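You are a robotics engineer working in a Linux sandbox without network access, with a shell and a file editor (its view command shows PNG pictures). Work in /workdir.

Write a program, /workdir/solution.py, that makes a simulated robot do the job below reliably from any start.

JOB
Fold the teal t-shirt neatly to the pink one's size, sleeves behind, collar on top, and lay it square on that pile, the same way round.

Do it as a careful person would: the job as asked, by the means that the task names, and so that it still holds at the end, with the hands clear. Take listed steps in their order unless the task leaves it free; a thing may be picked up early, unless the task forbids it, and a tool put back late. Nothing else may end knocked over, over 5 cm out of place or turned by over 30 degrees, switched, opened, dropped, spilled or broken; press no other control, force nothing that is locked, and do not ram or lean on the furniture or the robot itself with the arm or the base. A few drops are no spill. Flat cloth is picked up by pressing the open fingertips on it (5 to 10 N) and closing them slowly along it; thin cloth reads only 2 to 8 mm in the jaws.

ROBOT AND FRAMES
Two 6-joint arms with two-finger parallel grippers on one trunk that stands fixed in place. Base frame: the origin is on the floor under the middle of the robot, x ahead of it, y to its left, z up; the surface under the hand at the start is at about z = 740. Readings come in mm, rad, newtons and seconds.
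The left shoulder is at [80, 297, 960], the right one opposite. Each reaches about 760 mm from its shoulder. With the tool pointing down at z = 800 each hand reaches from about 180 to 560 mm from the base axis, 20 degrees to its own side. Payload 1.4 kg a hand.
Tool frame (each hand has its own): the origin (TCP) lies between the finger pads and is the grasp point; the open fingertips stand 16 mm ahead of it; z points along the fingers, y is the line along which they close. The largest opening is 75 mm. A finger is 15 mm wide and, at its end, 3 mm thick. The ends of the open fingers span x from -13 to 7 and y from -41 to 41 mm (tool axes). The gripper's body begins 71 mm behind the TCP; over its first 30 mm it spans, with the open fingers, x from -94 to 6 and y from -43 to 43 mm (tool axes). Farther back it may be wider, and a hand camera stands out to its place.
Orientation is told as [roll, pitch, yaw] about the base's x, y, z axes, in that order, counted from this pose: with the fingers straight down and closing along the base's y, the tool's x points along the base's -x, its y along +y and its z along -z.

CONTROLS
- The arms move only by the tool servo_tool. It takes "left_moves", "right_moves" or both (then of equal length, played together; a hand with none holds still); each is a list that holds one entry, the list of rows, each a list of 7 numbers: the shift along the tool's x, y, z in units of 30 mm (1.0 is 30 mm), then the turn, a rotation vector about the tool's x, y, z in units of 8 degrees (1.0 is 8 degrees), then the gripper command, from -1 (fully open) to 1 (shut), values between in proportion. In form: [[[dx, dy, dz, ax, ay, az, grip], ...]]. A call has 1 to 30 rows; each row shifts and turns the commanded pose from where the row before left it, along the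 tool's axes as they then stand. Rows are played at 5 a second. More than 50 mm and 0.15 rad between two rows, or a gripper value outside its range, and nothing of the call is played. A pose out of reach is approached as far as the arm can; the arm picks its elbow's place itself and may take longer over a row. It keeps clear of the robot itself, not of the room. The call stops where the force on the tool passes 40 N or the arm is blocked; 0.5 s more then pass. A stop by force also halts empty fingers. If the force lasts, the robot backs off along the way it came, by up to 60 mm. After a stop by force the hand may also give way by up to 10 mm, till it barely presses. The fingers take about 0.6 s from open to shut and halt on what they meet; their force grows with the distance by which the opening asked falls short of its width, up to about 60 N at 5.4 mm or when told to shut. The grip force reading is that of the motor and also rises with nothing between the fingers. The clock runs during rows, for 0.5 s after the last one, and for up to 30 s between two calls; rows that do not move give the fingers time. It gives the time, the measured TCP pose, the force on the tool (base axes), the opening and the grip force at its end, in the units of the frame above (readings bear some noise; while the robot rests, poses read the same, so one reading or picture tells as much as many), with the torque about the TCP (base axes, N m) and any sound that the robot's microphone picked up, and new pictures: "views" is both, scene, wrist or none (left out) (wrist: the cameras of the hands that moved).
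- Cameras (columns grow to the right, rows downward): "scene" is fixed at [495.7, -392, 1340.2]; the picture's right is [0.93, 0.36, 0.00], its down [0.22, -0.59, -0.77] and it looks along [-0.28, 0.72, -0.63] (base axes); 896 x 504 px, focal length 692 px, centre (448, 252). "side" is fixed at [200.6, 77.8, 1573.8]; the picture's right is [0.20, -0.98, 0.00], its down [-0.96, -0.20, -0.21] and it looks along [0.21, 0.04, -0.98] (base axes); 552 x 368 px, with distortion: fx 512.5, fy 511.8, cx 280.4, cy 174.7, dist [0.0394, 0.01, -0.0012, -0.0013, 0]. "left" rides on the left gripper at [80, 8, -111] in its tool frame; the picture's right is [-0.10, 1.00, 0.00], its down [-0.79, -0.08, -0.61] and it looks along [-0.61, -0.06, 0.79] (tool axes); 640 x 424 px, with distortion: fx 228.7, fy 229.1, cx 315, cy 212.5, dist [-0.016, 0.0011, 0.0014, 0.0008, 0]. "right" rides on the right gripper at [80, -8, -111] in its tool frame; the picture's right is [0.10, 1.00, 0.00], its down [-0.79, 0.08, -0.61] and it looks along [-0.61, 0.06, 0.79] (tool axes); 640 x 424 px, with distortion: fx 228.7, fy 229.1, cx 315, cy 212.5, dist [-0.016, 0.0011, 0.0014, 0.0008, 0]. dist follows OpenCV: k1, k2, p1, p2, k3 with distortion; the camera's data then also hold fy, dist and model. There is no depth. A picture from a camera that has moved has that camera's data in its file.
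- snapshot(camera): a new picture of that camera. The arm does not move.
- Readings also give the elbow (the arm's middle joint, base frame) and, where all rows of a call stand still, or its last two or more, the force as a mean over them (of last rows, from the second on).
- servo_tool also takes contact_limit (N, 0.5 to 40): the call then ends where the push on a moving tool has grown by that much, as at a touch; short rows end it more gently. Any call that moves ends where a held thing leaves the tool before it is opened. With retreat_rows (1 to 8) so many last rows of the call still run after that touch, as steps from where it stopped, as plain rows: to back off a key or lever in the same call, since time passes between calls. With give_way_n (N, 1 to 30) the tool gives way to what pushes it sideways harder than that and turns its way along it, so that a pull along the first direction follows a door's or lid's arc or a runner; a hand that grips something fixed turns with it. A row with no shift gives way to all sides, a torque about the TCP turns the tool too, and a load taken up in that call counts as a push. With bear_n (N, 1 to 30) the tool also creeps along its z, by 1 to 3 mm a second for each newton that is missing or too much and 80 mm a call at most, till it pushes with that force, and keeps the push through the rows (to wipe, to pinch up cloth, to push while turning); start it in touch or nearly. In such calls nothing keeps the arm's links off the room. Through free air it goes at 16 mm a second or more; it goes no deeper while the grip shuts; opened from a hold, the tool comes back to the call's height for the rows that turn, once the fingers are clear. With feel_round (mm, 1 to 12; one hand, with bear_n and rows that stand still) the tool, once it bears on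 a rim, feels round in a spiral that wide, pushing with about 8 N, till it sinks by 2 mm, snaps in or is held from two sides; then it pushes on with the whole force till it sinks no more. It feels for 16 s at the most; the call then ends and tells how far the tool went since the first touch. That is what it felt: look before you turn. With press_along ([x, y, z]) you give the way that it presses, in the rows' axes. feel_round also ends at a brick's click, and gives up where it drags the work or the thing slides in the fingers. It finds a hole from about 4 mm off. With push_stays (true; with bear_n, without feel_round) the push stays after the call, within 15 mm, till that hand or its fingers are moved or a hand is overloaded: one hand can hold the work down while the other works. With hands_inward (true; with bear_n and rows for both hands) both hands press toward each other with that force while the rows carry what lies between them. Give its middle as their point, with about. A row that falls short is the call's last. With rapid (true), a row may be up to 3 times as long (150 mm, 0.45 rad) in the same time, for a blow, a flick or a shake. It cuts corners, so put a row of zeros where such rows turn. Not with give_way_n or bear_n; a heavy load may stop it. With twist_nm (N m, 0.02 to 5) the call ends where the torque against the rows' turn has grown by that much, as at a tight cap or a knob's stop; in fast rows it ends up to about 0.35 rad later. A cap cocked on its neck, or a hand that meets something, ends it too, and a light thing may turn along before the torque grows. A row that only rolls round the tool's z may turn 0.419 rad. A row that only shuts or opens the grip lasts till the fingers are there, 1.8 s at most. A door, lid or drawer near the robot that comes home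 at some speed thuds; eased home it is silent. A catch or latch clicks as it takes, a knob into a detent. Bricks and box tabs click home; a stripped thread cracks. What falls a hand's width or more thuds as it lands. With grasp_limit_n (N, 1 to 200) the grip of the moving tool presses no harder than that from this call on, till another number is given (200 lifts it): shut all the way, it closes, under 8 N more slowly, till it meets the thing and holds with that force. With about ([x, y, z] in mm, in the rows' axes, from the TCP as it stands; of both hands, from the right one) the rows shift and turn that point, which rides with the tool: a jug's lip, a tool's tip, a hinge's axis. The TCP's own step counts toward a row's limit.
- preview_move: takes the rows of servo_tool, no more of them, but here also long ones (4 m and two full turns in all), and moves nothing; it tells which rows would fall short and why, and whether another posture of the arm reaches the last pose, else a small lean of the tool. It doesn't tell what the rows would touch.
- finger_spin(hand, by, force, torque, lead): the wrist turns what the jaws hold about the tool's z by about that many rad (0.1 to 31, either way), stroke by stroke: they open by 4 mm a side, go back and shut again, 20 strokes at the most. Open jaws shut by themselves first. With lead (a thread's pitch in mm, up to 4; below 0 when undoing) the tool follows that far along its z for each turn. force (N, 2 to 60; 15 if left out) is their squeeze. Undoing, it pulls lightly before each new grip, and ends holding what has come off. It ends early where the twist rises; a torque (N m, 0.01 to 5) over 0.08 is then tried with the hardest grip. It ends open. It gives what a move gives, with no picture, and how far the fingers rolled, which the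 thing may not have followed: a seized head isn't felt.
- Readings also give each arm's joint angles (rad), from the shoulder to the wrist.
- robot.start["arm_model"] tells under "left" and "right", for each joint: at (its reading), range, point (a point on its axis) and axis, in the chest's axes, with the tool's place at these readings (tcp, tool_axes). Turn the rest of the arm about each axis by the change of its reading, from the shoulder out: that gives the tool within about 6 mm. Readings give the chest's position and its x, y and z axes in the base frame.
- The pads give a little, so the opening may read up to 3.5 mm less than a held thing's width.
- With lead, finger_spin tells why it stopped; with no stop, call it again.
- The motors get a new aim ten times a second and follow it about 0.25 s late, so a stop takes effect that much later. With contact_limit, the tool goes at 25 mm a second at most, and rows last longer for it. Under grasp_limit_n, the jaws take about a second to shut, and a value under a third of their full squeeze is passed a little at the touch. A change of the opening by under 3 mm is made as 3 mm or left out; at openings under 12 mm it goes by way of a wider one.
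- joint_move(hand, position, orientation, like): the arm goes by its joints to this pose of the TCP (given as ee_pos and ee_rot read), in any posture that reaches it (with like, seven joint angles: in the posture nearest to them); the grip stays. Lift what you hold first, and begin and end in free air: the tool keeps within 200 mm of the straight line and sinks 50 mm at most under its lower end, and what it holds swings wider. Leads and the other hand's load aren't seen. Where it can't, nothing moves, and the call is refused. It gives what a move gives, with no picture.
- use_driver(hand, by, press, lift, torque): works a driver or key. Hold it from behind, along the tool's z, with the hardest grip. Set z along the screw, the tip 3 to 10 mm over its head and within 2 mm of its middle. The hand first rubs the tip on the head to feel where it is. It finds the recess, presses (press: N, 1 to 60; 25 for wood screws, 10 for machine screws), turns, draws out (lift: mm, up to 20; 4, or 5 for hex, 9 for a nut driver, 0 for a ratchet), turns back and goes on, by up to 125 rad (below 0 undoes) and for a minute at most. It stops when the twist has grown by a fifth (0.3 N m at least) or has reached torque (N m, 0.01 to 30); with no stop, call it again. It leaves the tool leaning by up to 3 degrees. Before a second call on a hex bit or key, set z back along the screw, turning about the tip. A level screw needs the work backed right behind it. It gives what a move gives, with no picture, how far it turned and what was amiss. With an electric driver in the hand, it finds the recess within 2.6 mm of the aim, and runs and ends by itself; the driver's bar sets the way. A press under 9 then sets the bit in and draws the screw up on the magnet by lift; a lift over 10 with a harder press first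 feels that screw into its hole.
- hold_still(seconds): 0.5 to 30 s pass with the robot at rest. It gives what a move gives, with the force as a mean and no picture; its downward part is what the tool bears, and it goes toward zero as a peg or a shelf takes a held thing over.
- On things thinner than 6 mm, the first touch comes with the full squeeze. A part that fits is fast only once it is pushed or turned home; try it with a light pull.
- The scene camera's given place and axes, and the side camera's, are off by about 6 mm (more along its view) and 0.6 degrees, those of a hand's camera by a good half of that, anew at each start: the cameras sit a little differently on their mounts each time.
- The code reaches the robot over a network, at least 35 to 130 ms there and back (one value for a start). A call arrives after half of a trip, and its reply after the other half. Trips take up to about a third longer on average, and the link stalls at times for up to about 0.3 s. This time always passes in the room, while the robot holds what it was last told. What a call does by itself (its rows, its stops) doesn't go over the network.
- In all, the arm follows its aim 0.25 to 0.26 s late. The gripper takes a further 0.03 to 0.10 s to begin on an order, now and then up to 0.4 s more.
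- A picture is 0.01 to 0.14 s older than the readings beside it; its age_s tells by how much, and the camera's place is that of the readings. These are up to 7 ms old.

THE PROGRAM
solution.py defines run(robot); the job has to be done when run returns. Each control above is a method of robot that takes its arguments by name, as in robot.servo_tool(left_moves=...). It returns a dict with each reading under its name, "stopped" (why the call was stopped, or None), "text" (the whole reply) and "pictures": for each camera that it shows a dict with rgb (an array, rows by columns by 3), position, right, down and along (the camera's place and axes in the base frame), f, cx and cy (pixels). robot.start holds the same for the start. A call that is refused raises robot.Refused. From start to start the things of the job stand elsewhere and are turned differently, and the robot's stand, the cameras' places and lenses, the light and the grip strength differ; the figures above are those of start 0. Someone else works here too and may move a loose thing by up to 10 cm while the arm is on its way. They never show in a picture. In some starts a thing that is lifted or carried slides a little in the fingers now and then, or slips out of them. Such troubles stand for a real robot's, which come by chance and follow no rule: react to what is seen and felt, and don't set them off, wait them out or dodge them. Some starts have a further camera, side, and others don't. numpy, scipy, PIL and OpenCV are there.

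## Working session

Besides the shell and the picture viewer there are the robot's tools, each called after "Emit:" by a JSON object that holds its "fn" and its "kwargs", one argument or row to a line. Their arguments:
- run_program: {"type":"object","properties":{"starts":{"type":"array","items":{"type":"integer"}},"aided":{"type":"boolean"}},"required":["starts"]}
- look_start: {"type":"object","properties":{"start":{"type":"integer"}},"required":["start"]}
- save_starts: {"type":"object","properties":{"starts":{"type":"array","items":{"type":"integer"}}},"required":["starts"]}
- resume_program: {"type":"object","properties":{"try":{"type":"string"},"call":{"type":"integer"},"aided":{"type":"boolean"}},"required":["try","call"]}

Start 0 reads:
clock: 0.0
left_ee_pos: [350.8, 240.4, 952.2]
left_ee_rot: [-0.005, 0.0, 0.0]
left_ft_force: [-0.4, 0.7, -0.1]
left_torque: [-0.02, -0.01, 0.02]
left_grip_width: 74.9
left_grasp_force: 0.0
left_joint angles: [0.173, 0.264, 0.0, 1.635, 1.241, 1.566, 0.173]
left_elbow: [148.0, 285.1, 1215.1]
right_ee_pos: [272.7, -30.0, 951.8]
right_ee_rot: [0.002, -0.009, 0.0]
right_ft_force: [0.2, 0.1, -0.9]
right_torque: [0.02, 0.0, 0.03]
right_grip_width: 74.9
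right_grasp_force: 0.0
right_joint angles: [0.813, 0.384, 0.0, 1.475, 1.276, 1.576, 0.812]
right_elbow: [142.1, -213.9, 1204.9]
chest position: [0.0, 0.0, 960.1]
chest axes: [[1.0, -0.0004, 0.0], [0.0004, 1.0, 0.0], [0.0, 0.0, 1.0]]
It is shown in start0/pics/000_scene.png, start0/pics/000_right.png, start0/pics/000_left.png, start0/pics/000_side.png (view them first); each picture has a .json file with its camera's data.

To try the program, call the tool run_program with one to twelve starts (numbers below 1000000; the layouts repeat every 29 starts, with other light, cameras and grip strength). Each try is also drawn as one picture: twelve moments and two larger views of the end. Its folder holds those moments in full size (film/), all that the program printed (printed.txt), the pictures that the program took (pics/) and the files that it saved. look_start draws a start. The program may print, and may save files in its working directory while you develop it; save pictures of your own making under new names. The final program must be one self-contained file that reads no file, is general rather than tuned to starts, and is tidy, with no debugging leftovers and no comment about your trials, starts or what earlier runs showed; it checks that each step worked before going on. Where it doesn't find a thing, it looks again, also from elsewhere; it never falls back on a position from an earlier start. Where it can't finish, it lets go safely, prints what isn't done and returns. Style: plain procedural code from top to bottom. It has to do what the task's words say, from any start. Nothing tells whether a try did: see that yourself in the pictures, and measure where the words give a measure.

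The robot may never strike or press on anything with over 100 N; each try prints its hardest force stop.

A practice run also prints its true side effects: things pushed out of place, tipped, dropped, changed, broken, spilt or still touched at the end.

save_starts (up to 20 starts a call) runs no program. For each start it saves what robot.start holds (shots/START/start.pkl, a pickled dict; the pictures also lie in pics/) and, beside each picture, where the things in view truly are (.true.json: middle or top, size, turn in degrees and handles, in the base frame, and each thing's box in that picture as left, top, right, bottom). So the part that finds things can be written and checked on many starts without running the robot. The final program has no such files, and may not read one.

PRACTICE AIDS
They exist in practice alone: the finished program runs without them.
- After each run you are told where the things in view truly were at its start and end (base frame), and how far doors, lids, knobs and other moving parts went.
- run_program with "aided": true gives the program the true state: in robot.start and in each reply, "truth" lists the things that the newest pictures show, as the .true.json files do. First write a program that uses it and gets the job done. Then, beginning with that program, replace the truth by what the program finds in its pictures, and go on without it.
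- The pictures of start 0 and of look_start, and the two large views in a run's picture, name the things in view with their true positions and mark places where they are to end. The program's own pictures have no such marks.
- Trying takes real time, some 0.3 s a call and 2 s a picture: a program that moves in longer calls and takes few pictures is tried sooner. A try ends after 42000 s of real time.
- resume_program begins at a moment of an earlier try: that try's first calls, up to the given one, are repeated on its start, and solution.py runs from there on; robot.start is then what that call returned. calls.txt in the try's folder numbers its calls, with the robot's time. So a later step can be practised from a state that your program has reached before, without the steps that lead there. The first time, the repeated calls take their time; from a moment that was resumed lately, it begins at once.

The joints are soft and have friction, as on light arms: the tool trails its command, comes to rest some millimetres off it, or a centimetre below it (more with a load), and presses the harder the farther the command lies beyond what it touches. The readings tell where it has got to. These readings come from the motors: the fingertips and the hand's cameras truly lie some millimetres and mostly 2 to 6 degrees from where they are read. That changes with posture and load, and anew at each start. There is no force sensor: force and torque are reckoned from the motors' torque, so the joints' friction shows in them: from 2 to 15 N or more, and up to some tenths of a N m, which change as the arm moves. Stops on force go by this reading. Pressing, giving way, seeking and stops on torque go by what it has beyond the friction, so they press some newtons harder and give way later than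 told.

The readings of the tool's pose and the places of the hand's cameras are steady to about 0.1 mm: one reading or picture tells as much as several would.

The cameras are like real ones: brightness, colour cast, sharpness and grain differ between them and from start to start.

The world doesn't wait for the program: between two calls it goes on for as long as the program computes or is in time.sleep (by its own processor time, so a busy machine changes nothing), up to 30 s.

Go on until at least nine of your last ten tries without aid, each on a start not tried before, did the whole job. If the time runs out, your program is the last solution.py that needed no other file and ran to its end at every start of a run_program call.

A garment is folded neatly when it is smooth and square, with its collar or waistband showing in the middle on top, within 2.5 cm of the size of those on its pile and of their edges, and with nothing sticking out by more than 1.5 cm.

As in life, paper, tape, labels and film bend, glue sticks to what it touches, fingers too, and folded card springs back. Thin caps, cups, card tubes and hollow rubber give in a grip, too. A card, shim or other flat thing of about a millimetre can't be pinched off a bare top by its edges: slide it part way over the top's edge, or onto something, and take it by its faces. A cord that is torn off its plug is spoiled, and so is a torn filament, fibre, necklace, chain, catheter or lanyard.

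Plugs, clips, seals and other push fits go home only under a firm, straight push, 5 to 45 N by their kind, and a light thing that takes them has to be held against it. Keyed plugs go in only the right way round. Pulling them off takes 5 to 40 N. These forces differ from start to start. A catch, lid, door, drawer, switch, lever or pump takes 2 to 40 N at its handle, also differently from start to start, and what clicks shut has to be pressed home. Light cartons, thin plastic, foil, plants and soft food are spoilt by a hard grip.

```bash
cd /workdir; ls -laR . | head -50; cat start0/pics/*.json; nproc; free -g; python3 -c "import cv2, scipy, numpy; print(cv2.__version__, scipy.__version__, numpy.__version__)"; pip list 2>/dev/null
```

```text
.:
total 16
drwxr-xr-x  4 agent agent 4096 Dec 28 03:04 .
drwxr-xr-x 22 root  root  4096 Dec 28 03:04 ..
drwxr-xr-x  2 agent agent 4096 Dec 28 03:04 pics
drwxr-xr-x  3 agent agent 4096 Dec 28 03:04 start0

./pics:
total 8
drwxr-xr-x 2 agent agent 4096 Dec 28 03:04 .
drwxr-xr-x 4 agent agent 4096 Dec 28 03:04 ..

./start0:
total 12
drwxr-xr-x 3 agent agent 4096 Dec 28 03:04 .
drwxr-xr-x 4 agent agent 4096 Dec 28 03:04 ..
drwxr-xr-x 2 agent agent 4096 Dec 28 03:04 pics

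./start0/pics:
total 1708
drwxr-xr-x 2 agent agent   4096 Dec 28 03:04 .
drwxr-xr-x 3 agent agent   4096 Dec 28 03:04 ..
-rw-r--r-- 1 agent agent    275 Jan  1  1970 000_left.json
-rw-r--r-- 1 agent agent 353748 Jan  1  1970 000_left.png
-rw-r--r-- 1 agent agent    273 Jan  1  1970 000_right.json
-rw-r--r-- 1 agent agent 392217 Jan  1  1970 000_right.png
-rw-r--r-- 1 agent agent    196 Jan  1  1970 000_scene.json
-rw-r--r-- 1 agent agent 716485 Jan  1  1970 000_scene.png
-rw-r--r-- 1 agent agent    272 Jan  1  1970 000_side.json
-rw-r--r-- 1 agent agent 257583 Jan  1  1970 000_side.png
{"position": [270.8, 248.6, 1063.2], "right": [0.0975, 0.9953, -0.0041], "down": [0.7873, -0.0746, 0.6121], "along": [0.6089, -0.0629, -0.7909], "f": 228.7, "cx": 315.0, "cy": 212.5, "fy": 229.1, "dist": [-0.016, 0.0011, 0.0014, 0.0008, 0], "model": "radial", "age_s": 0.021}{"position": [191.1, -38.1, 1061.4], "right": [-0.0989, 0.9951, 0.0014], "down": [0.7819, 0.0769, 0.6187], "along": [0.6155, 0.0623, -0.7856], "f": 228.7, "cx": 315.0, "cy": 212.5, "fy": 229.1, "dist": [-0.016, 0.0011, 0.0014, 0.0008, 0], "model": "radial", "age_s": 0.024}{"position": [495.7, -392.0, 1340.2], "right": [0.9346, 0.3558, 0.0], "down": [0.2249, -0.5908, -0.7749], "along": [-0.2757, 0.7241, -0.6321], "f": 692.4, "cx": 448.0, "cy": 252.0, "age_s": 0.016}{"position": [200.6, 77.8, 1573.8], "right": [0.2011, -0.9796, 0.0], "down": [-0.9578, -0.1966, -0.2097], "along": [0.2055, 0.0422, -0.9778], "f": 512.5, "cx": 280.4, "cy": 174.7, "fy": 511.8, "dist": [0.0394, 0.01, -0.0012, -0.0013, 0], "model": "radial", "age_s": 0.037}2
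               total        used        free      shared  buff/cache   available
Mem:               3           0           3           0           0           3
Swap:              0           0           0
4.12.0 1.16.1 2.3.5
```

View /workdir/start0/pics/000_scene.png

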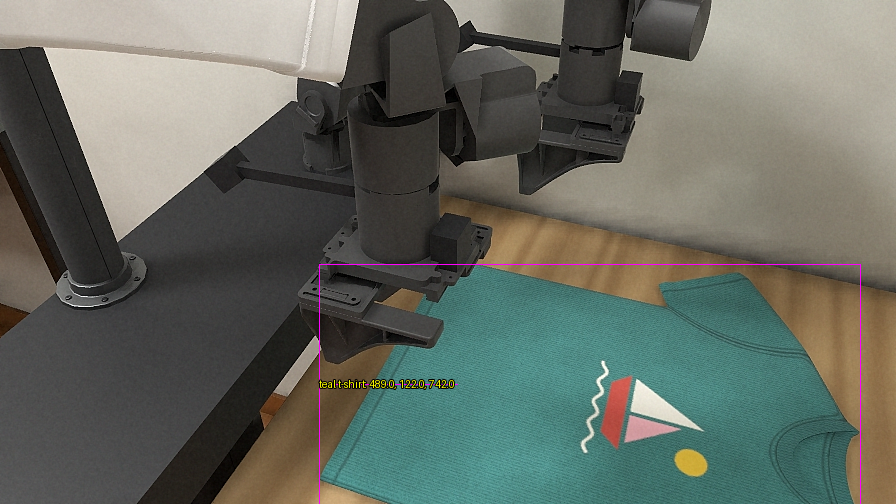

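View /workdir/start0/pics/000_side.png

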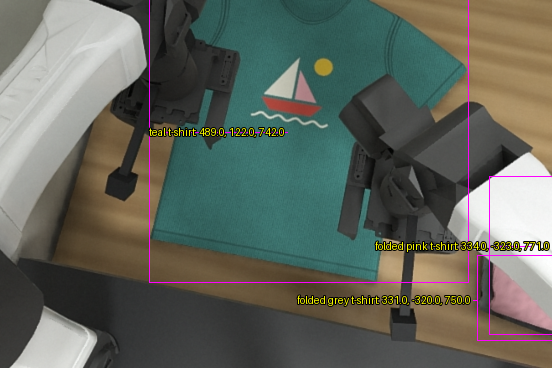

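View /workdir/start0/pics/000_left.png

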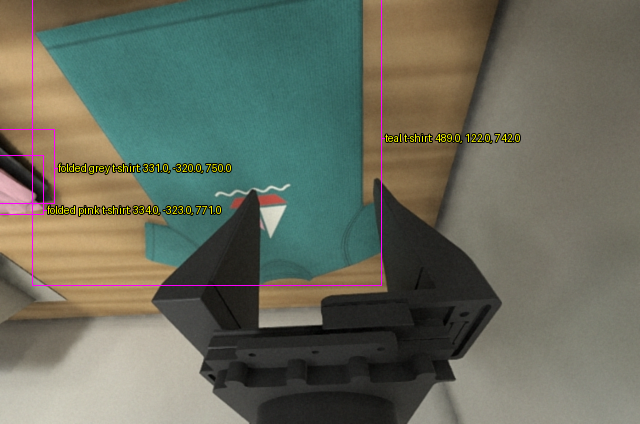

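View /workdir/start0/pics/000_right.png

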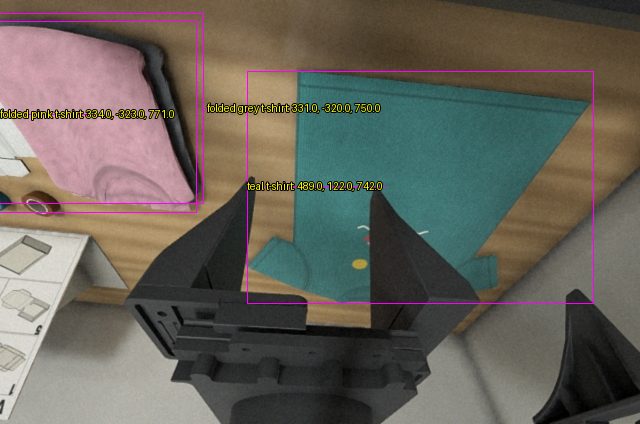

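Emit:
{"fn": "save_starts", "kwargs": {
  "starts": [0,1,2,3,4,5,6,7,8,9,10,11,12,13,14,15,16,17,18,19]
}}

```text
shots/0: start.pkl, pics/000_scene.true.json, pics/000_right.true.json, pics/000_left.true.json, pics/000_side.true.json
shots/1: start.pkl, pics/000_scene.true.json, pics/000_right.true.json, pics/000_left.true.json, pics/000_side.true.json
shots/2: start.pkl, pics/000_scene.true.json, pics/000_right.true.json, pics/000_left.true.json, pics/000_side.true.json
shots/3: start.pkl, pics/000_scene.true.json, pics/000_right.true.json, pics/000_left.true.json, pics/000_side.true.json
shots/4: start.pkl, pics/000_scene.true.json, pics/000_right.true.json, pics/000_left.true.json, pics/000_side.true.json
shots/5: start.pkl, pics/000_scene.true.json, pics/000_right.true.json, pics/000_left.true.json, pics/000_side.true.json
shots/6: start.pkl, pics/000_scene.true.json, pics/000_right.true.json, pics/000_left.true.json, pics/000_side.true.json
shots/7: start.pkl, pics/000_scene.true.json, pics/000_right.true.json, pics/000_left.true.json, pics/000_side.true.json
shots/8: start.pkl, pics/000_scene.true.json, pics/000_right.true.json, pics/000_left.true.json, pics/000_side.true.json
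shots/9: start.pkl, pics/000_scene.true.json, pics/000_right.true.json, pics/000_left.true.json, pics/000_side.true.json
shots/10: start.pkl, pics/000_scene.true.json, pics/000_right.true.json, pics/000_left.true.json, pics/000_side.true.json
shots/11: start.pkl, pics/000_scene.true.json, pics/000_right.true.json, pics/000_left.true.json, pics/000_side.true.json
shots/12: start.pkl, pics/000_scene.true.json, pics/000_right.true.json, pics/000_left.true.json, pics/000_side.true.json
shots/13: start.pkl, pics/000_scene.true.json, pics/000_right.true.json, pics/000_left.true.json, pics/000_side.true.json
shots/14: start.pkl, pics/000_scene.true.json, pics/000_right.true.json, pics/000_left.true.json, pics/000_side.true.json
shots/15: start.pkl, pics/000_scene.true.json, pics/000_right.true.json, pics/000_left.true.json, pics/000_side.true.json
shots/16: start.pkl, pics/000_scene.true.json, pics/000_right.true.json, pics/000_left.true.json, pics/000_side.true.json
shots/17: start.pkl, pics/000_scene.true.json, pics/000_right.true.json, pics/000_left.true.json, pics/000_side.true.json
shots/18: start.pkl, pics/000_scene.true.json, pics/000_right.true.json, pics/000_left.true.json, pics/000_side.true.json
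shots/19: start.pkl, pics/000_scene.true.json, pics/000_right.true.json, pics/000_left.true.json, pics/000_side.true.json
```

Emit:
{"fn": "look_start", "kwargs": {
  "start": 1
}}

```text
clock: 0.0
left_ee_pos: [319.5, 232.2, 952.0]
left_ee_rot: [-0.007, -0.002, 0.0]
left_ft_force: [-0.7, -1.1, -0.1]
left_torque: [0.02, -0.03, -0.01]
left_grip_width: 75.0
left_grasp_force: 0.0
left_joint angles: [0.216, 0.148, 0.0, 1.775, 1.213, 1.564, 0.216]
left_elbow: [118.0, 286.9, 1221.0]
right_ee_pos: [270.1, -45.9, 993.9]
right_ee_rot: [0.0, -0.003, 0.0]
right_ft_force: [-0.1, 0.8, -0.1]
right_torque: [0.01, -0.05, -0.01]
right_grip_width: 75.0
right_grasp_force: 0.0
right_joint angles: [0.787, 0.339, 0.0, 1.372, 1.429, 1.574, 0.787]
right_elbow: [136.1, -223.8, 1209.1]
chest position: [0.0, 0.1, 960.0]
chest axes: [[1.0, -0.0004, 0.0], [0.0004, 1.0, 0.0], [0.0, 0.0, 1.0]]
pictures: runs/002_start1/pics/000_scene.png, runs/002_start1/pics/000_right.png, runs/002_start1/pics/000_left.png, runs/002_start1/pics/000_side.png
```

Emit:
{"fn": "save_starts", "kwargs": {
  "starts": [20,21,22,23,24,25,26,27,28]
}}

```text
shots/20: start.pkl, pics/000_scene.true.json, pics/000_right.true.json, pics/000_left.true.json, pics/000_side.true.json
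shots/21: start.pkl, pics/000_scene.true.json, pics/000_right.true.json, pics/000_left.true.json, pics/000_side.true.json
shots/22: start.pkl, pics/000_scene.true.json, pics/000_right.true.json, pics/000_left.true.json, pics/000_side.true.json
shots/23: start.pkl, pics/000_scene.true.json, pics/000_right.true.json, pics/000_left.true.json, pics/000_side.true.json
shots/24: start.pkl, pics/000_scene.true.json, pics/000_right.true.json, pics/000_left.true.json, pics/000_side.true.json
shots/25: start.pkl, pics/000_scene.true.json, pics/000_right.true.json, pics/000_left.true.json, pics/000_side.true.json
shots/26: start.pkl, pics/000_scene.true.json, pics/000_right.true.json, pics/000_left.true.json, pics/000_side.true.json
shots/27: start.pkl, pics/000_scene.true.json, pics/000_right.true.json, pics/000_left.true.json, pics/000_side.true.json
shots/28: start.pkl, pics/000_scene.true.json, pics/000_right.true.json, pics/000_left.true.json, pics/000_side.true.json
```

```bash
cd /workdir; cat shots/0/pics/*.true.json; echo; python3 -c "
import pickle,numpy as np
d=pickle.load(open('shots/0/start.pkl','rb'))
for k,v in d.items():
    if k=='pictures':
        for c,p in v.items(): print(c,{a:(b.shape if a=='rgb' else b) for a,b in p.items()})
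    else: print(k,repr(v))
"
```

```text
{"time_s": 0.0, "things": [{"name": "teal t-shirt", "centre": [489.0, 122.0, 742.0], "corners": [[233.0, -66.0, 743.0], [621.0, -150.0, 743.0], [610.0, 399.0, 743.0], [226.0, 299.0, 742.0]], "top_z": 748.0, "own_corners": [[226.0, 299.0, 742.0], [233.0, -66.0, 743.0], [621.0, -150.0, 743.0], [610.0, 399.0, 743.0]], "lies_open": 1.0, "neck": [713.0, 127.0, 742.0], "box": [32, -8, 381, 285]}, {"name": "folded pink t-shirt", "centre": [334.0, -323.0, 771.0], "size": [215.0, 244.0, 21.0], "yaw": -90.0, "tilt": 0, "foot_top_z": [761.0, 781.0], "box": [-14, 155, 43, 214]}, {"name": "folded grey t-shirt", "centre": [331.0, -320.0, 750.0], "size": [215.0, 244.0, 21.0], "yaw": -93.0, "tilt": 0, "foot_top_z": [738.0, 762.0], "box": [-14, 129, 54, 203]}]}{"time_s": 0.0, "things": [{"name": "teal t-shirt", "centre": [489.0, 122.0, 742.0], "corners": [[233.0, -66.0, 743.0], [621.0, -150.0, 743.0], [610.0, 399.0, 743.0], [226.0, 299.0, 742.0]], "top_z": 748.0, "own_corners": [[226.0, 299.0, 742.0], [233.0, -66.0, 743.0], [621.0, -150.0, 743.0], [610.0, 399.0, 743.0]], "lies_open": 1.0, "neck": [713.0, 127.0, 742.0], "box": [247, 71, 593, 303]}, {"name": "folded pink t-shirt", "centre": [334.0, -323.0, 771.0], "size": [215.0, 244.0, 21.0], "yaw": -90.0, "tilt": 0, "foot_top_z": [761.0, 781.0], "box": [-14, 21, 196, 212]}, {"name": "folded grey t-shirt", "centre": [331.0, -320.0, 750.0], "size": [215.0, 244.0, 21.0], "yaw": -93.0, "tilt": 0, "foot_top_z": [738.0, 762.0], "box": [-14, 13, 203, 203]}]}{"time_s": 0.0, "things": [{"name": "teal t-shirt", "centre": [489.0, 122.0, 742.0], "corners": [[233.0, -66.0, 743.0], [621.0, -150.0, 743.0], [610.0, 399.0, 743.0], [226.0, 299.0, 742.0]], "top_z": 748.0, "own_corners": [[226.0, 299.0, 742.0], [233.0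, -66.0, 743.0], [621.0, -150.0, 743.0], [610.0, 399.0, 743.0]], "lies_open": 1.0, "neck": [713.0, 127.0, 742.0], "box": [319, 264, 860, 504]}, {"name": "folded pink t-shirt", "centre": [334.0, -323.0, 771.0], "size": [215.0, 244.0, 21.0], "yaw": -90.0, "tilt": 0, "foot_top_z": [761.0, 781.0]}, {"name": "folded grey t-shirt", "centre": [331.0, -320.0, 750.0], "size": [215.0, 244.0, 21.0], "yaw": -93.0, "tilt": 0, "foot_top_z": [738.0, 762.0]}]}{"time_s": 0.0, "things": [{"name": "teal t-shirt", "centre": [489.0, 122.0, 742.0], "corners": [[233.0, -66.0, 743.0], [621.0, -150.0, 743.0], [610.0, 399.0, 743.0], [226.0, 299.0, 742.0]], "top_z": 748.0, "own_corners": [[226.0, 299.0, 742.0], [233.0, -66.0, 743.0], [621.0, -150.0, 743.0], [610.0, 399.0, 743.0]], "lies_open": 1.0, "neck": [713.0, 127.0, 742.0], "box": [149, -21, 468, 282]}, {"name": "folded pink t-shirt", "centre": [334.0, -323.0, 771.0], "size": [215.0, 244.0, 21.0], "yaw": -90.0, "tilt": 0, "foot_top_z": [761.0, 781.0], "box": [489, 176, 572, 334]}, {"name": "folded grey t-shirt", "centre": [331.0, -320.0, 750.0], "size": [215.0, 244.0, 21.0], "yaw": -93.0, "tilt": 0, "foot_top_z": [738.0, 762.0], "box": [477, 255, 571, 340]}]}
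stopped None
text 'clock: 0.0\nleft_ee_pos: [350.8, 240.4, 952.2]\nleft_ee_rot: [-0.005, 0.0, 0.0]\nleft_ft_force: [-0.4, 0.7, -0.1]\nleft_torque: [-0.02, -0.01, 0.02]\nleft_grip_width: 74.9\nleft_grasp_force: 0.0\nleft_joint angles: [0.173, 0.264, 0.0, 1.635, 1.241, 1.566, 0.173]\nleft_elbow: [148.0, 285.1, 1215.1]\nright_ee_pos: [272.7, -30.0, 951.8]\nright_ee_rot: [0.002, -0.009, 0.0]\nright_ft_force: [0.2, 0.1, -0.9]\nright_torque: [0.02, 0.0, 0.03]\nright_grip_width: 74.9\nright_grasp_force: 0.0\nright_joint angles: [0.813, 0.384, 0.0, 1.475, 1.276, 1.576, 0.812]\nright_elbow: [142.1, -213.9, 1204.9]\nchest position: [0.0, 0.0, 960.1]\nchest axes: [[1.0, -0.0004, 0.0], [0.0004, 1.0, 0.0], [0.0, 0.0, 1.0]]'
clock 0.0
left_ee_pos [350.8, 240.4, 952.2]
left_ee_rot [-0.005, 0.0, 0.0]
left_ft_force [-0.4, 0.7, -0.1]
left_torque [-0.02, -0.01, 0.02]
left_grip_width 74.9
left_grasp_force 0.0
left_joint angles [0.173, 0.264, 0.0, 1.635, 1.241, 1.566, 0.173]
left_elbow [148.0, 285.1, 1215.1]
right_ee_pos [272.7, -30.0, 951.8]
right_ee_rot [0.002, -0.009, 0.0]
right_ft_force [0.2, 0.1, -0.9]
right_torque [0.02, 0.0, 0.03]
right_grip_width 74.9
right_grasp_force 0.0
right_joint angles [0.813, 0.384, 0.0, 1.475, 1.276, 1.576, 0.812]
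right_elbow [142.1, -213.9, 1204.9]
chest position [0.0, 0.0, 960.1]
chest axes [[1.0, -0.0004, 0.0], [0.0004, 1.0, 0.0], [0.0, 0.0, 1.0]]
scene {'position': array([ 495.7, -392. , 1340.2]), 'right': array([0.9346, 0.3558, 0.    ]), 'down': array([ 0.2249, -0.5908, -0.7749]), 'along': array([-0.2757,  0.7241, -0.6321]), 'f': 692.4, 'cx': 448.0, 'cy': 252.0, 'age_s': 0.016, 'rgb': (504, 896, 3)}
right {'position': array([ 191.1,  -38.1, 1061.4]), 'right': array([-0.0989,  0.9951,  0.0014]), 'down': array([0.7819, 0.0769, 0.6187]), 'along': array([ 0.6155,  0.0623, -0.7856]), 'f': 228.7, 'cx': 315.0, 'cy': 212.5, 'fy': 229.1, 'dist': array([-0.016 ,  0.0011,  0.0014,  0.0008,  0.    ]), 'model': 'radial', 'age_s': 0.024, 'rgb': (424, 640, 3)}
left {'position': array([ 270.8,  248.6, 1063.2]), 'right': array([ 0.0975,  0.9953, -0.0041]), 'down': array([ 0.7873, -0.0746,  0.6121]), 'along': array([ 0.6089, -0.0629, -0.7909]), 'f': 228.7, 'cx': 315.0, 'cy': 212.5, 'fy': 229.1, 'dist': array([-0.016 ,  0.0011,  0.0014,  0.0008,  0.    ]), 'model': 'radial', 'age_s': 0.021, 'rgb': (424, 640, 3)}
side {'position': array([ 200.6,   77.8, 1573.8]), 'right': array([ 0.2011, -0.9796,  0.    ]), 'down': array([-0.9578, -0.1966, -0.2097]), 'along': array([ 0.2055,  0.0422, -0.9778]), 'f': 512.5, 'cx': 280.4, 'cy': 174.7, 'fy': 511.8, 'dist': array([ 0.0394,  0.01  , -0.0012, -0.0013,  0.    ]), 'model': 'radial', 'age_s': 0.037, 'rgb': (368, 552, 3)}
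arm_model {'left': {'at': [0.17349, 0.26337, 0.0, 1.6359, 1.24163, 1.56626, 0.17331], 'range': [[-2.58309, 3.01942], [-1.53589, 2.05949], [0.0, 0.0], [0.03491, 3.05433], [-1.53589, 1.53589], [0.03491, 3.10669], [-2.05949, 2.05949]], 'point': [[60.0, 300.0, -40.9], [79.7, 296.5, 0.0], [79.7, 296.5, 0.0], [147.4, 284.7, 254.9], [394.9, 241.3, 232.6], [433.8, 234.5, 158.6], [394.9, 241.1, 123.3]], 'axis': [[0.0, 0.0, -1.0], [0.1726, 0.985, 0.0], [0.0, 0.0, 0.0], [0.1726, 0.985, 0.0], [0.1726, 0.985, 0.0], [0.985, -0.1726, 0.0005], [0.0003, 0.0046, 1.0]], 'slides': [False, False, False, False, False, False, False], 'tcp': [350.9, 240.6, -7.7], 'tool_axes': [[-1.0, 0.0001, 0.0003], [0.0001, 1.0, -0.0046], [-0.0003, -0.0046, -1.0]]}, 'right': {'at': [0.81315, 0.38467, 0.0, 1.47463, 1.27549, 1.57551, 0.81193], 'range': [[-2.58309, 3.01942], [-1.53589, 2.05949], [0.0, 0.0], [0.03491, 3.05433], [-1.53589, 1.53589], [0.03491, 3.10669], [-2.05949, 2.05949]], 'point': [[60.0, -300.0, -40.9], [73.7, -285.5, 0.0], [73.7, -285.5, 0.0], [141.8, -213.5, 244.7], [315.0, -30.5, 232.5], [342.5, -1.4, 158.8], [315.6, -30.1, 123.2]], 'axis': [[0.0, 0.0, 1.0], [-0.7264, 0.6872, 0.0], [0.0, 0.0, 0.0], [-0.7264, 0.6872, 0.0], [-0.7264, 0.6872, 0.0], [-0.6872, -0.7264, -0.0068], [0.0081, 0.0017, -1.0]], 'slides': [False, False, False, False, False, False, False], 'tcp': [272.7, -29.9, -8.1], 'tool_axes': [[-1.0, -0.0011, -0.0081], [-0.0011, 1.0, 0.0017], [0.0081, 0.0017, -1.0]]}}
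```

```bash
cd /workdir; cat > summ.py <<'E'
import pickle,json,numpy as np,cv2
np.set_printoptions(precision=0,suppress=True,linewidth=200)
for s in range(29):
    d=pickle.load(open(f'shots/{s}/start.pkl','rb'))
    th={}
    for c in d['pictures']:
        for t in json.load(open(f'shots/{s}/pics/000_{c}.true.json'))['things']: th[t['name']]=t
    print('---',s,list(d['pictures']),d['left_ee_pos'],d['right_ee_pos'],d['pictures']['scene']['position'], d['chest position'])
    for n,t in th.items():
        if 'own_corners' in t:
            oc=np.array(t['own_corners']); print('  ',n,t['centre'],oc[:,:2].tolist(),'neck',t.get('neck'),'hem %.0f'%np.linalg.norm(oc[0]-oc[1]),'span %.0f'%np.linalg.norm(oc[2]-oc[3]), 'yaw %.0f'%np.degrees(np.arctan2(*(np.array(t['neck'])-(oc[0]+oc[1])/2)[1::-1])), 'len %.0f'%np.linalg.norm(np.array(t['neck'])-(oc[0]+oc[1])/2))
        else: print('  ',n,t['centre'],t.get('size'),t.get('yaw'),t.get('foot_top_z'))
for c in ['scene','left','right','side']:
    ims=[]
    for s in range(29):
        d=pickle.load(open(f'shots/{s}/start.pkl','rb'))
        im=d['pictures'][c]['rgb'][:,:,::-1] if c in d['pictures'] else np.zeros((10,10,3),np.uint8)
        im=cv2.resize(im,(384,240),interpolation=cv2.INTER_AREA)
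        cv2.putText(im,str(s),(5,25),0,0.9,(0,255,255),2); ims.append(im)
    ims.append(ims[0]*0)
    cv2.imwrite(f'pics/all_{c}.png',np.vstack([np.hstack(ims[i:i+5]) for i in range(0,30,5)]))
E
python3 summ.py
```

```text
--- 0 ['scene', 'right', 'left', 'side'] [350.8, 240.4, 952.2] [272.7, -30.0, 951.8] [ 496. -392. 1340.] [0.0, 0.0, 960.1]
   teal t-shirt [489.0, 122.0, 742.0] [[226.0, 299.0], [233.0, -66.0], [621.0, -150.0], [610.0, 399.0]] neck [713.0, 127.0, 742.0] hem 365 span 549 yaw 1 len 484
   folded pink t-shirt [334.0, -323.0, 771.0] [215.0, 244.0, 21.0] -90.0 [761.0, 781.0]
   folded grey t-shirt [331.0, -320.0, 750.0] [215.0, 244.0, 21.0] -93.0 [738.0, 762.0]
--- 1 ['scene', 'right', 'left', 'side'] [319.5, 232.2, 952.0] [270.1, -45.9, 993.9] [ 677. -355. 1232.] [0.0, 0.1, 960.0]
   teal t-shirt [432.0, 127.0, 742.0] [[169.0, 304.0], [176.0, -61.0], [564.0, -145.0], [553.0, 404.0]] neck [656.0, 132.0, 742.0] hem 365 span 549 yaw 1 len 484
   folded pink t-shirt [324.0, -346.0, 771.0] [215.0, 244.0, 21.0] -90.0 [761.0, 781.0]
   folded grey t-shirt [321.0, -343.0, 750.0] [215.0, 244.0, 21.0] -92.0 [738.0, 762.0]
--- 2 ['scene', 'right', 'left', 'side'] [341.5, 199.8, 952.3] [270.8, -42.5, 952.0] [ 476. -405. 1361.] [0.1, 0.1, 959.8]
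   teal t-shirt [475.0, 139.0, 742.0] [[227.0, 337.0], [205.0, -27.0], [585.0, -142.0], [618.0, 405.0]] neck [699.0, 125.0, 742.0] hem 365 span 548 yaw -4 len 484
   folded pink t-shirt [348.0, -340.0, 771.0] [215.0, 244.0, 21.0] -86.0 [761.0, 781.0]
   folded grey t-shirt [348.0, -334.0, 750.0] [215.0, 244.0, 21.0] -88.0 [738.0, 762.0]
--- 3 ['scene', 'right', 'left', 'side'] [312.7, 247.5, 952.6] [271.5, -36.4, 952.0] [ 597. -337. 1341.] [0.2, -0.0, 959.8]
   teal t-shirt [451.0, 185.0, 742.0] [[183.0, 354.0], [201.0, -10.0], [592.0, -82.0], [564.0, 466.0]] neck [675.0, 197.0, 742.0] hem 364 span 549 yaw 3 len 484
   folded pink t-shirt [388.0, -301.0, 771.0] [215.0, 244.0, 21.0] -100.0 [761.0, 781.0]
   folded grey t-shirt [386.0, -303.0, 750.0] [215.0, 244.0, 21.0] -102.0 [738.0, 762.0]
   white card box inner wall [313.0, -438.0, 741.0] None None None
--- 4 ['scene', 'right', 'left', 'side'] [280.9, 180.8, 1017.6] [267.7, -52.4, 1002.0] [ 208. -493. 1260.] [-0.0, 0.0, 960.0]
   teal t-shirt [441.0, 136.0, 742.0] [[180.0, 316.0], [183.0, -49.0], [571.0, -137.0], [565.0, 412.0]] neck [665.0, 138.0, 742.0] hem 365 span 549 yaw 1 len 484
   folded pink t-shirt [391.0, -301.0, 771.0] [215.0, 244.0, 21.0] -97.0 [761.0, 781.0]
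   folded grey t-shirt [389.0, -304.0, 750.0] [215.0, 244.0, 21.0] -100.0 [738.0, 762.0]
--- 5 ['scene', 'right', 'left', 'side'] [320.3, 233.2, 996.3] [323.8, -82.8, 951.9] [ 594. -418. 1249.] [-0.1, -0.1, 960.0]
   teal t-shirt [447.0, 95.0, 742.0] [[187.0, 277.0], [187.0, -87.0], [574.0, -180.0], [574.0, 369.0]] neck [671.0, 95.0, 742.0] hem 364 span 549 yaw 0 len 484
   folded pink t-shirt [339.0, -323.0, 771.0] [215.0, 244.0, 21.0] -100.0 [761.0, 781.0]
   folded grey t-shirt [337.0, -326.0, 750.0] [215.0, 244.0, 21.0] -103.0 [738.0, 762.0]
--- 6 ['scene', 'right', 'left', 'side'] [354.3, 258.8, 972.4] [321.7, -79.5, 952.1] [ 504. -341. 1378.] [-0.2, -0.0, 959.9]
   teal t-shirt [450.0, 137.0, 742.0] [[205.0, 338.0], [178.0, -26.0], [556.0, -146.0], [597.0, 401.0]] neck [673.0, 121.0, 742.0] hem 365 span 549 yaw -4 len 483
   folded pink t-shirt [360.0, -296.0, 771.0] [215.0, 244.0, 21.0] -100.0 [761.0, 781.0]
   folded grey t-shirt [358.0, -299.0, 750.0] [215.0, 244.0, 21.0] -102.0 [738.0, 762.0]
--- 7 ['scene', 'right', 'left', 'side'] [290.7, 164.3, 1005.2] [271.6, -35.9, 951.8] [ 678. -286. 1340.] [-0.1, 0.0, 960.0]
   teal t-shirt [434.0, 131.0, 742.0] [[169.0, 305.0], [181.0, -60.0], [570.0, -139.0], [552.0, 410.0]] neck [658.0, 138.0, 742.0] hem 365 span 549 yaw 2 len 483
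   folded pink t-shirt [391.0, -349.0, 771.0] [215.0, 244.0, 21.0] -89.0 [761.0, 781.0]
   folded grey t-shirt [388.0, -346.0, 750.0] [215.0, 244.0, 21.0] -92.0 [738.0, 762.0]
--- 8 ['scene', 'right', 'left', 'side'] [309.2, 241.8, 952.5] [272.4, -16.2, 952.2] [ 610. -370. 1331.] [-0.1, -0.1, 960.3]
   teal t-shirt [506.0, 202.0, 742.0] [[248.0, 386.0], [245.0, 22.0], [630.0, -74.0], [635.0, 475.0]] neck [730.0, 200.0, 742.0] hem 364 span 549 yaw -0 len 484
   folded pink t-shirt [404.0, -269.0, 771.0] [215.0, 244.0, 21.0] -92.0 [761.0, 781.0]
   folded grey t-shirt [401.0, -268.0, 750.0] [215.0, 244.0, 21.0] -94.0 [738.0, 762.0]
--- 9 ['scene', 'right', 'left', 'side'] [288.2, 167.1, 987.7] [272.0, -33.3, 952.0] [ 403. -414. 1368.] [-0.1, 0.0, 959.9]
   teal t-shirt [485.0, 133.0, 742.0] [[212.0, 296.0], [240.0, -68.0], [632.0, -131.0], [591.0, 417.0]] neck [708.0, 150.0, 742.0] hem 365 span 550 yaw 4 len 483
   folded pink t-shirt [391.0, -296.0, 771.0] [215.0, 244.0, 21.0] -102.0 [761.0, 781.0]
   folded grey t-shirt [389.0, -296.0, 750.0] [215.0, 244.0, 21.0] -105.0 [738.0, 762.0]
--- 10 ['scene', 'right', 'left', 'side'] [287.0, 173.9, 989.8] [320.9, -90.6, 952.2] [ 540. -482. 1264.] [0.2, -0.1, 959.9]
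   teal t-shirt [439.0, 130.0, 742.0] [[185.0, 320.0], [174.0, -44.0], [557.0, -149.0], [574.0, 400.0]] neck [663.0, 123.0, 742.0] hem 364 span 549 yaw -2 len 484
   folded pink t-shirt [405.0, -330.0, 771.0] [215.0, 244.0, 21.0] -82.0 [761.0, 781.0]
   folded grey t-shirt [406.0, -321.0, 750.0] [215.0, 244.0, 21.0] -84.0 [738.0, 762.0]
--- 11 ['scene', 'right', 'left', 'side'] [302.9, 248.6, 953.2] [266.4, -56.5, 952.9] [ 769. -307. 1249.] [0.1, 0.0, 960.1]
   teal t-shirt [462.0, 153.0, 742.0] [[204.0, 337.0], [201.0, -27.0], [586.0, -123.0], [591.0, 426.0]] neck [686.0, 151.0, 742.0] hem 364 span 549 yaw -0 len 484
   folded pink t-shirt [379.0, -293.0, 771.0] [215.0, 244.0, 21.0] -88.0 [761.0, 781.0]
   folded grey t-shirt [377.0, -288.0, 750.0] [215.0, 244.0, 21.0] -90.0 [738.0, 762.0]
--- 12 ['scene', 'right', 'left', 'side'] [314.9, 239.8, 981.0] [318.4, -87.6, 952.1] [ 461. -469. 1247.] [0.2, -0.0, 960.0]
   teal t-shirt [447.0, 95.0, 742.0] [[187.0, 277.0], [187.0, -87.0], [574.0, -179.0], [574.0, 369.0]] neck [671.0, 95.0, 742.0] hem 364 span 548 yaw 0 len 484
   folded pink t-shirt [310.0, -289.0, 771.0] [215.0, 244.0, 21.0] -90.0 [761.0, 781.0]
   folded grey t-shirt [308.0, -287.0, 750.0] [215.0, 244.0, 21.0] -93.0 [738.0, 762.0]
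--- 13 ['scene', 'right', 'left', 'side'] [309.0, 294.5, 992.5] [271.0, -39.0, 952.5] [ 309. -342. 1378.] [0.0, 0.1, 960.1]
   teal t-shirt [473.0, 185.0, 742.0] [[210.0, 363.0], [217.0, -2.0], [605.0, -87.0], [595.0, 462.0]] neck [697.0, 189.0, 742.0] hem 365 span 549 yaw 1 len 484
   folded pink t-shirt [500.0, -288.0, 771.0] [215.0, 244.0, 21.0] -84.0 [761.0, 781.0]
   folded grey t-shirt [500.0, -281.0, 750.0] [215.0, 244.0, 21.0] -86.0 [738.0, 762.0]
--- 14 ['scene', 'right', 'left', 'side'] [341.7, 273.4, 952.4] [272.1, -23.3, 952.3] [ 278. -334. 1401.] [0.0, 0.1, 960.2]
   teal t-shirt [472.0, 151.0, 742.0] [[218.0, 340.0], [207.0, -24.0], [591.0, -127.0], [607.0, 421.0]] neck [696.0, 144.0, 742.0] hem 364 span 548 yaw -2 len 484
   folded pink t-shirt [374.0, -306.0, 771.0] [215.0, 244.0, 21.0] -81.0 [761.0, 781.0]
   folded grey t-shirt [374.0, -296.0, 750.0] [215.0, 244.0, 21.0] -83.0 [738.0, 762.0]
--- 15 ['scene', 'right', 'left', 'side'] [371.6, 338.3, 952.1] [273.0, 0.8, 951.6] [ 393. -300. 1367.] [0.0, -0.1, 960.0]
   teal t-shirt [434.0, 184.0, 742.0] [[174.0, 366.0], [175.0, 1.0], [561.0, -90.0], [561.0, 458.0]] neck [658.0, 184.0, 742.0] hem 365 span 548 yaw 0 len 484
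   folded pink t-shirt [359.0, -287.0, 771.0] [215.0, 244.0, 21.0] -97.0 [761.0, 781.0]
   folded grey t-shirt [356.0, -289.0, 750.0] [215.0, 244.0, 21.0] -99.0 [738.0, 762.0]
--- 16 ['scene', 'right', 'left', 'side'] [317.7, 235.0, 1005.9] [271.6, -31.9, 951.8] [ 401. -767. 1439.] [0.1, 0.2, 959.9]
   teal t-shirt [480.0, 117.0, 742.0] [[220.0, 299.0], [221.0, -66.0], [607.0, -157.0], [606.0, 391.0]] neck [704.0, 117.0, 742.0] hem 365 span 548 yaw 0 len 484
   folded pink t-shirt [312.0, -311.0, 771.0] [215.0, 244.0, 21.0] -90.0 [761.0, 781.0]
   folded grey t-shirt [309.0, -309.0, 750.0] [215.0, 244.0, 21.0] -93.0 [738.0, 762.0]
--- 17 ['scene', 'right', 'left', 'side'] [327.3, 221.4, 951.6] [272.3, -42.5, 994.1] [ 436. -364. 1402.] [-0.0, -0.1, 959.9]
   teal t-shirt [473.0, 132.0, 742.0] [[218.0, 320.0], [209.0, -45.0], [594.0, -146.0], [606.0, 403.0]] neck [697.0, 126.0, 742.0] hem 365 span 549 yaw -1 len 484
   folded pink t-shirt [433.0, -314.0, 771.0] [215.0, 244.0, 21.0] -101.0 [761.0, 781.0]
   folded grey t-shirt [431.0, -316.0, 750.0] [215.0, 244.0, 21.0] -104.0 [738.0, 762.0]
--- 18 ['scene', 'right', 'left', 'side'] [337.2, 309.7, 951.5] [272.5, -12.3, 952.7] [ 724.  344. 1431.] [0.0, -0.0, 960.1]
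   teal t-shirt [489.0, 184.0, 742.0] [[245.0, 387.0], [215.0, 24.0], [593.0, -100.0], [638.0, 447.0]] neck [712.0, 166.0, 742.0] hem 364 span 549 yaw -5 len 484
   folded pink t-shirt [388.0, -283.0, 771.0] [215.0, 244.0, 21.0] -85.0 [761.0, 781.0]
   folded grey t-shirt [389.0, -276.0, 750.0] [215.0, 244.0, 21.0] -88.0 [738.0, 762.0]
--- 19 ['scene', 'right', 'left', 'side'] [309.4, 249.3, 952.2] [263.6, -70.4, 973.8] [ 277. -364. 1392.] [0.1, -0.1, 959.9]
   teal t-shirt [447.0, 95.0, 742.0] [[187.0, 277.0], [187.0, -87.0], [574.0, -180.0], [574.0, 369.0]] neck [671.0, 95.0, 742.0] hem 364 span 549 yaw 0 len 484
   folded pink t-shirt [335.0, -276.0, 771.0] [215.0, 244.0, 21.0] -100.0 [761.0, 781.0]
   folded grey t-shirt [333.0, -279.0, 750.0] [215.0, 244.0, 21.0] -102.0 [738.0, 762.0]
--- 20 ['scene', 'right', 'left', 'side'] [322.7, 227.6, 951.7] [269.8, -47.6, 951.8] [ 287. -483. 1272.] [0.1, -0.0, 960.0]
   teal t-shirt [487.0, 140.0, 742.0] [[233.0, 330.0], [222.0, -35.0], [606.0, -138.0], [622.0, 410.0]] neck [711.0, 133.0, 742.0] hem 365 span 548 yaw -2 len 484
   folded pink t-shirt [441.0, -340.0, 771.0] [215.0, 244.0, 21.0] -86.0 [761.0, 781.0]
   folded grey t-shirt [441.0, -334.0, 750.0] [215.0, 244.0, 21.0] -89.0 [738.0, 762.0]
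--- 21 ['scene', 'right', 'left', 'side'] [313.3, 240.3, 952.2] [270.2, -34.1, 952.8] [ 710.  239. 1423.] [0.0, 0.0, 960.2]
   teal t-shirt [447.0, 95.0, 742.0] [[187.0, 277.0], [187.0, -87.0], [574.0, -180.0], [574.0, 369.0]] neck [671.0, 95.0, 742.0] hem 364 span 549 yaw 0 len 484
   folded pink t-shirt [396.0, -340.0, 771.0] [215.0, 244.0, 21.0] -78.0 [761.0, 781.0]
   folded grey t-shirt [396.0, -330.0, 750.0] [215.0, 244.0, 21.0] -80.0 [738.0, 762.0]
--- 22 ['scene', 'right', 'left', 'side'] [277.4, 188.6, 1015.4] [323.1, -90.0, 952.0] [ 623. -798. 1433.] [0.0, -0.1, 959.9]
   teal t-shirt [483.0, 137.0, 742.0] [[241.0, 342.0], [208.0, -21.0], [585.0, -148.0], [634.0, 399.0]] neck [706.0, 117.0, 742.0] hem 364 span 549 yaw -5 len 483
   folded pink t-shirt [335.0, -330.0, 771.0] [215.0, 244.0, 21.0] -81.0 [761.0, 781.0]
   folded grey t-shirt [335.0, -321.0, 750.0] [215.0, 244.0, 21.0] -84.0 [738.0, 762.0]
   white card box inner wall [313.0, -488.0, 741.0] None None None
--- 23 ['scene', 'right', 'left', 'side'] [358.6, 222.6, 951.9] [263.4, -65.3, 985.5] [ 368. -383. 1378.] [0.0, -0.0, 960.0]
   teal t-shirt [473.0, 119.0, 742.0] [[213.0, 301.0], [214.0, -64.0], [600.0, -155.0], [599.0, 393.0]] neck [697.0, 119.0, 742.0] hem 365 span 548 yaw 0 len 484
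   folded pink t-shirt [420.0, -300.0, 771.0] [215.0, 244.0, 21.0] -87.0 [761.0, 781.0]
   folded grey t-shirt [418.0, -294.0, 750.0] [215.0, 244.0, 21.0] -89.0 [738.0, 762.0]
--- 24 ['scene', 'right', 'left', 'side'] [372.3, 300.5, 951.9] [325.1, -80.8, 952.1] [ -30.  307. 1442.] [-0.0, 0.1, 959.9]
   teal t-shirt [435.0, 121.0, 742.0] [[174.0, 302.0], [177.0, -63.0], [564.0, -153.0], [560.0, 396.0]] neck [659.0, 122.0, 742.0] hem 365 span 549 yaw 0 len 484
   folded pink t-shirt [334.0, -294.0, 771.0] [215.0, 244.0, 21.0] -95.0 [761.0, 781.0]
   folded grey t-shirt [332.0, -295.0, 750.0] [215.0, 244.0, 21.0] -97.0 [738.0, 762.0]
--- 25 ['scene', 'right', 'left', 'side'] [320.3, 230.4, 952.2] [267.6, -56.4, 951.9] [ 259. -458. 1282.] [0.0, 0.2, 960.1]
   teal t-shirt [524.0, 132.0, 742.0] [[276.0, 331.0], [253.0, -33.0], [633.0, -150.0], [668.0, 398.0]] neck [748.0, 118.0, 742.0] hem 365 span 549 yaw -4 len 484
   folded pink t-shirt [442.0, -330.0, 771.0] [215.0, 244.0, 21.0] -97.0 [761.0, 781.0]
   folded grey t-shirt [440.0, -333.0, 750.0] [215.0, 244.0, 21.0] -100.0 [738.0, 762.0]
--- 26 ['scene', 'right', 'left', 'side'] [327.0, 221.8, 1004.3] [268.5, -53.5, 951.9] [ 423. -357. 1393.] [-0.1, 0.2, 960.0]
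   teal t-shirt [447.0, 95.0, 742.0] [[187.0, 277.0], [187.0, -87.0], [574.0, -180.0], [574.0, 369.0]] neck [671.0, 95.0, 742.0] hem 364 span 549 yaw 0 len 484
   folded pink t-shirt [360.0, -336.0, 771.0] [215.0, 244.0, 21.0] -76.0 [761.0, 781.0]
   folded grey t-shirt [359.0, -327.0, 750.0] [215.0, 244.0, 21.0] -79.0 [738.0, 762.0]
--- 27 ['scene', 'right', 'left', 'side'] [353.6, 261.1, 952.7] [274.0, -13.8, 951.6] [ 804.  211. 1444.] [0.1, -0.1, 960.0]
   teal t-shirt [545.0, 167.0, 742.0] [[285.0, 349.0], [285.0, -15.0], [672.0, -108.0], [672.0, 441.0]] neck [769.0, 167.0, 742.0] hem 364 span 549 yaw 0 len 484
   folded pink t-shirt [463.0, -305.0, 771.0] [215.0, 244.0, 21.0] -89.0 [761.0, 781.0]
   folded grey t-shirt [460.0, -301.0, 750.0] [215.0, 244.0, 21.0] -92.0 [738.0, 762.0]
--- 28 ['scene', 'right', 'left', 'side'] [285.5, 272.8, 997.3] [270.1, -47.0, 991.9] [ 752.  274. 1433.] [-0.1, -0.0, 960.1]
   teal t-shirt [492.0, 179.0, 742.0] [[234.0, 363.0], [231.0, -1.0], [616.0, -97.0], [621.0, 452.0]] neck [716.0, 177.0, 742.0] hem 364 span 549 yaw -0 len 484
   folded pink t-shirt [460.0, -272.0, 771.0] [215.0, 244.0, 21.0] -91.0 [761.0, 781.0]
   folded grey t-shirt [457.0, -270.0, 750.0] [215.0, 244.0, 21.0] -93.0 [738.0, 762.0]
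```

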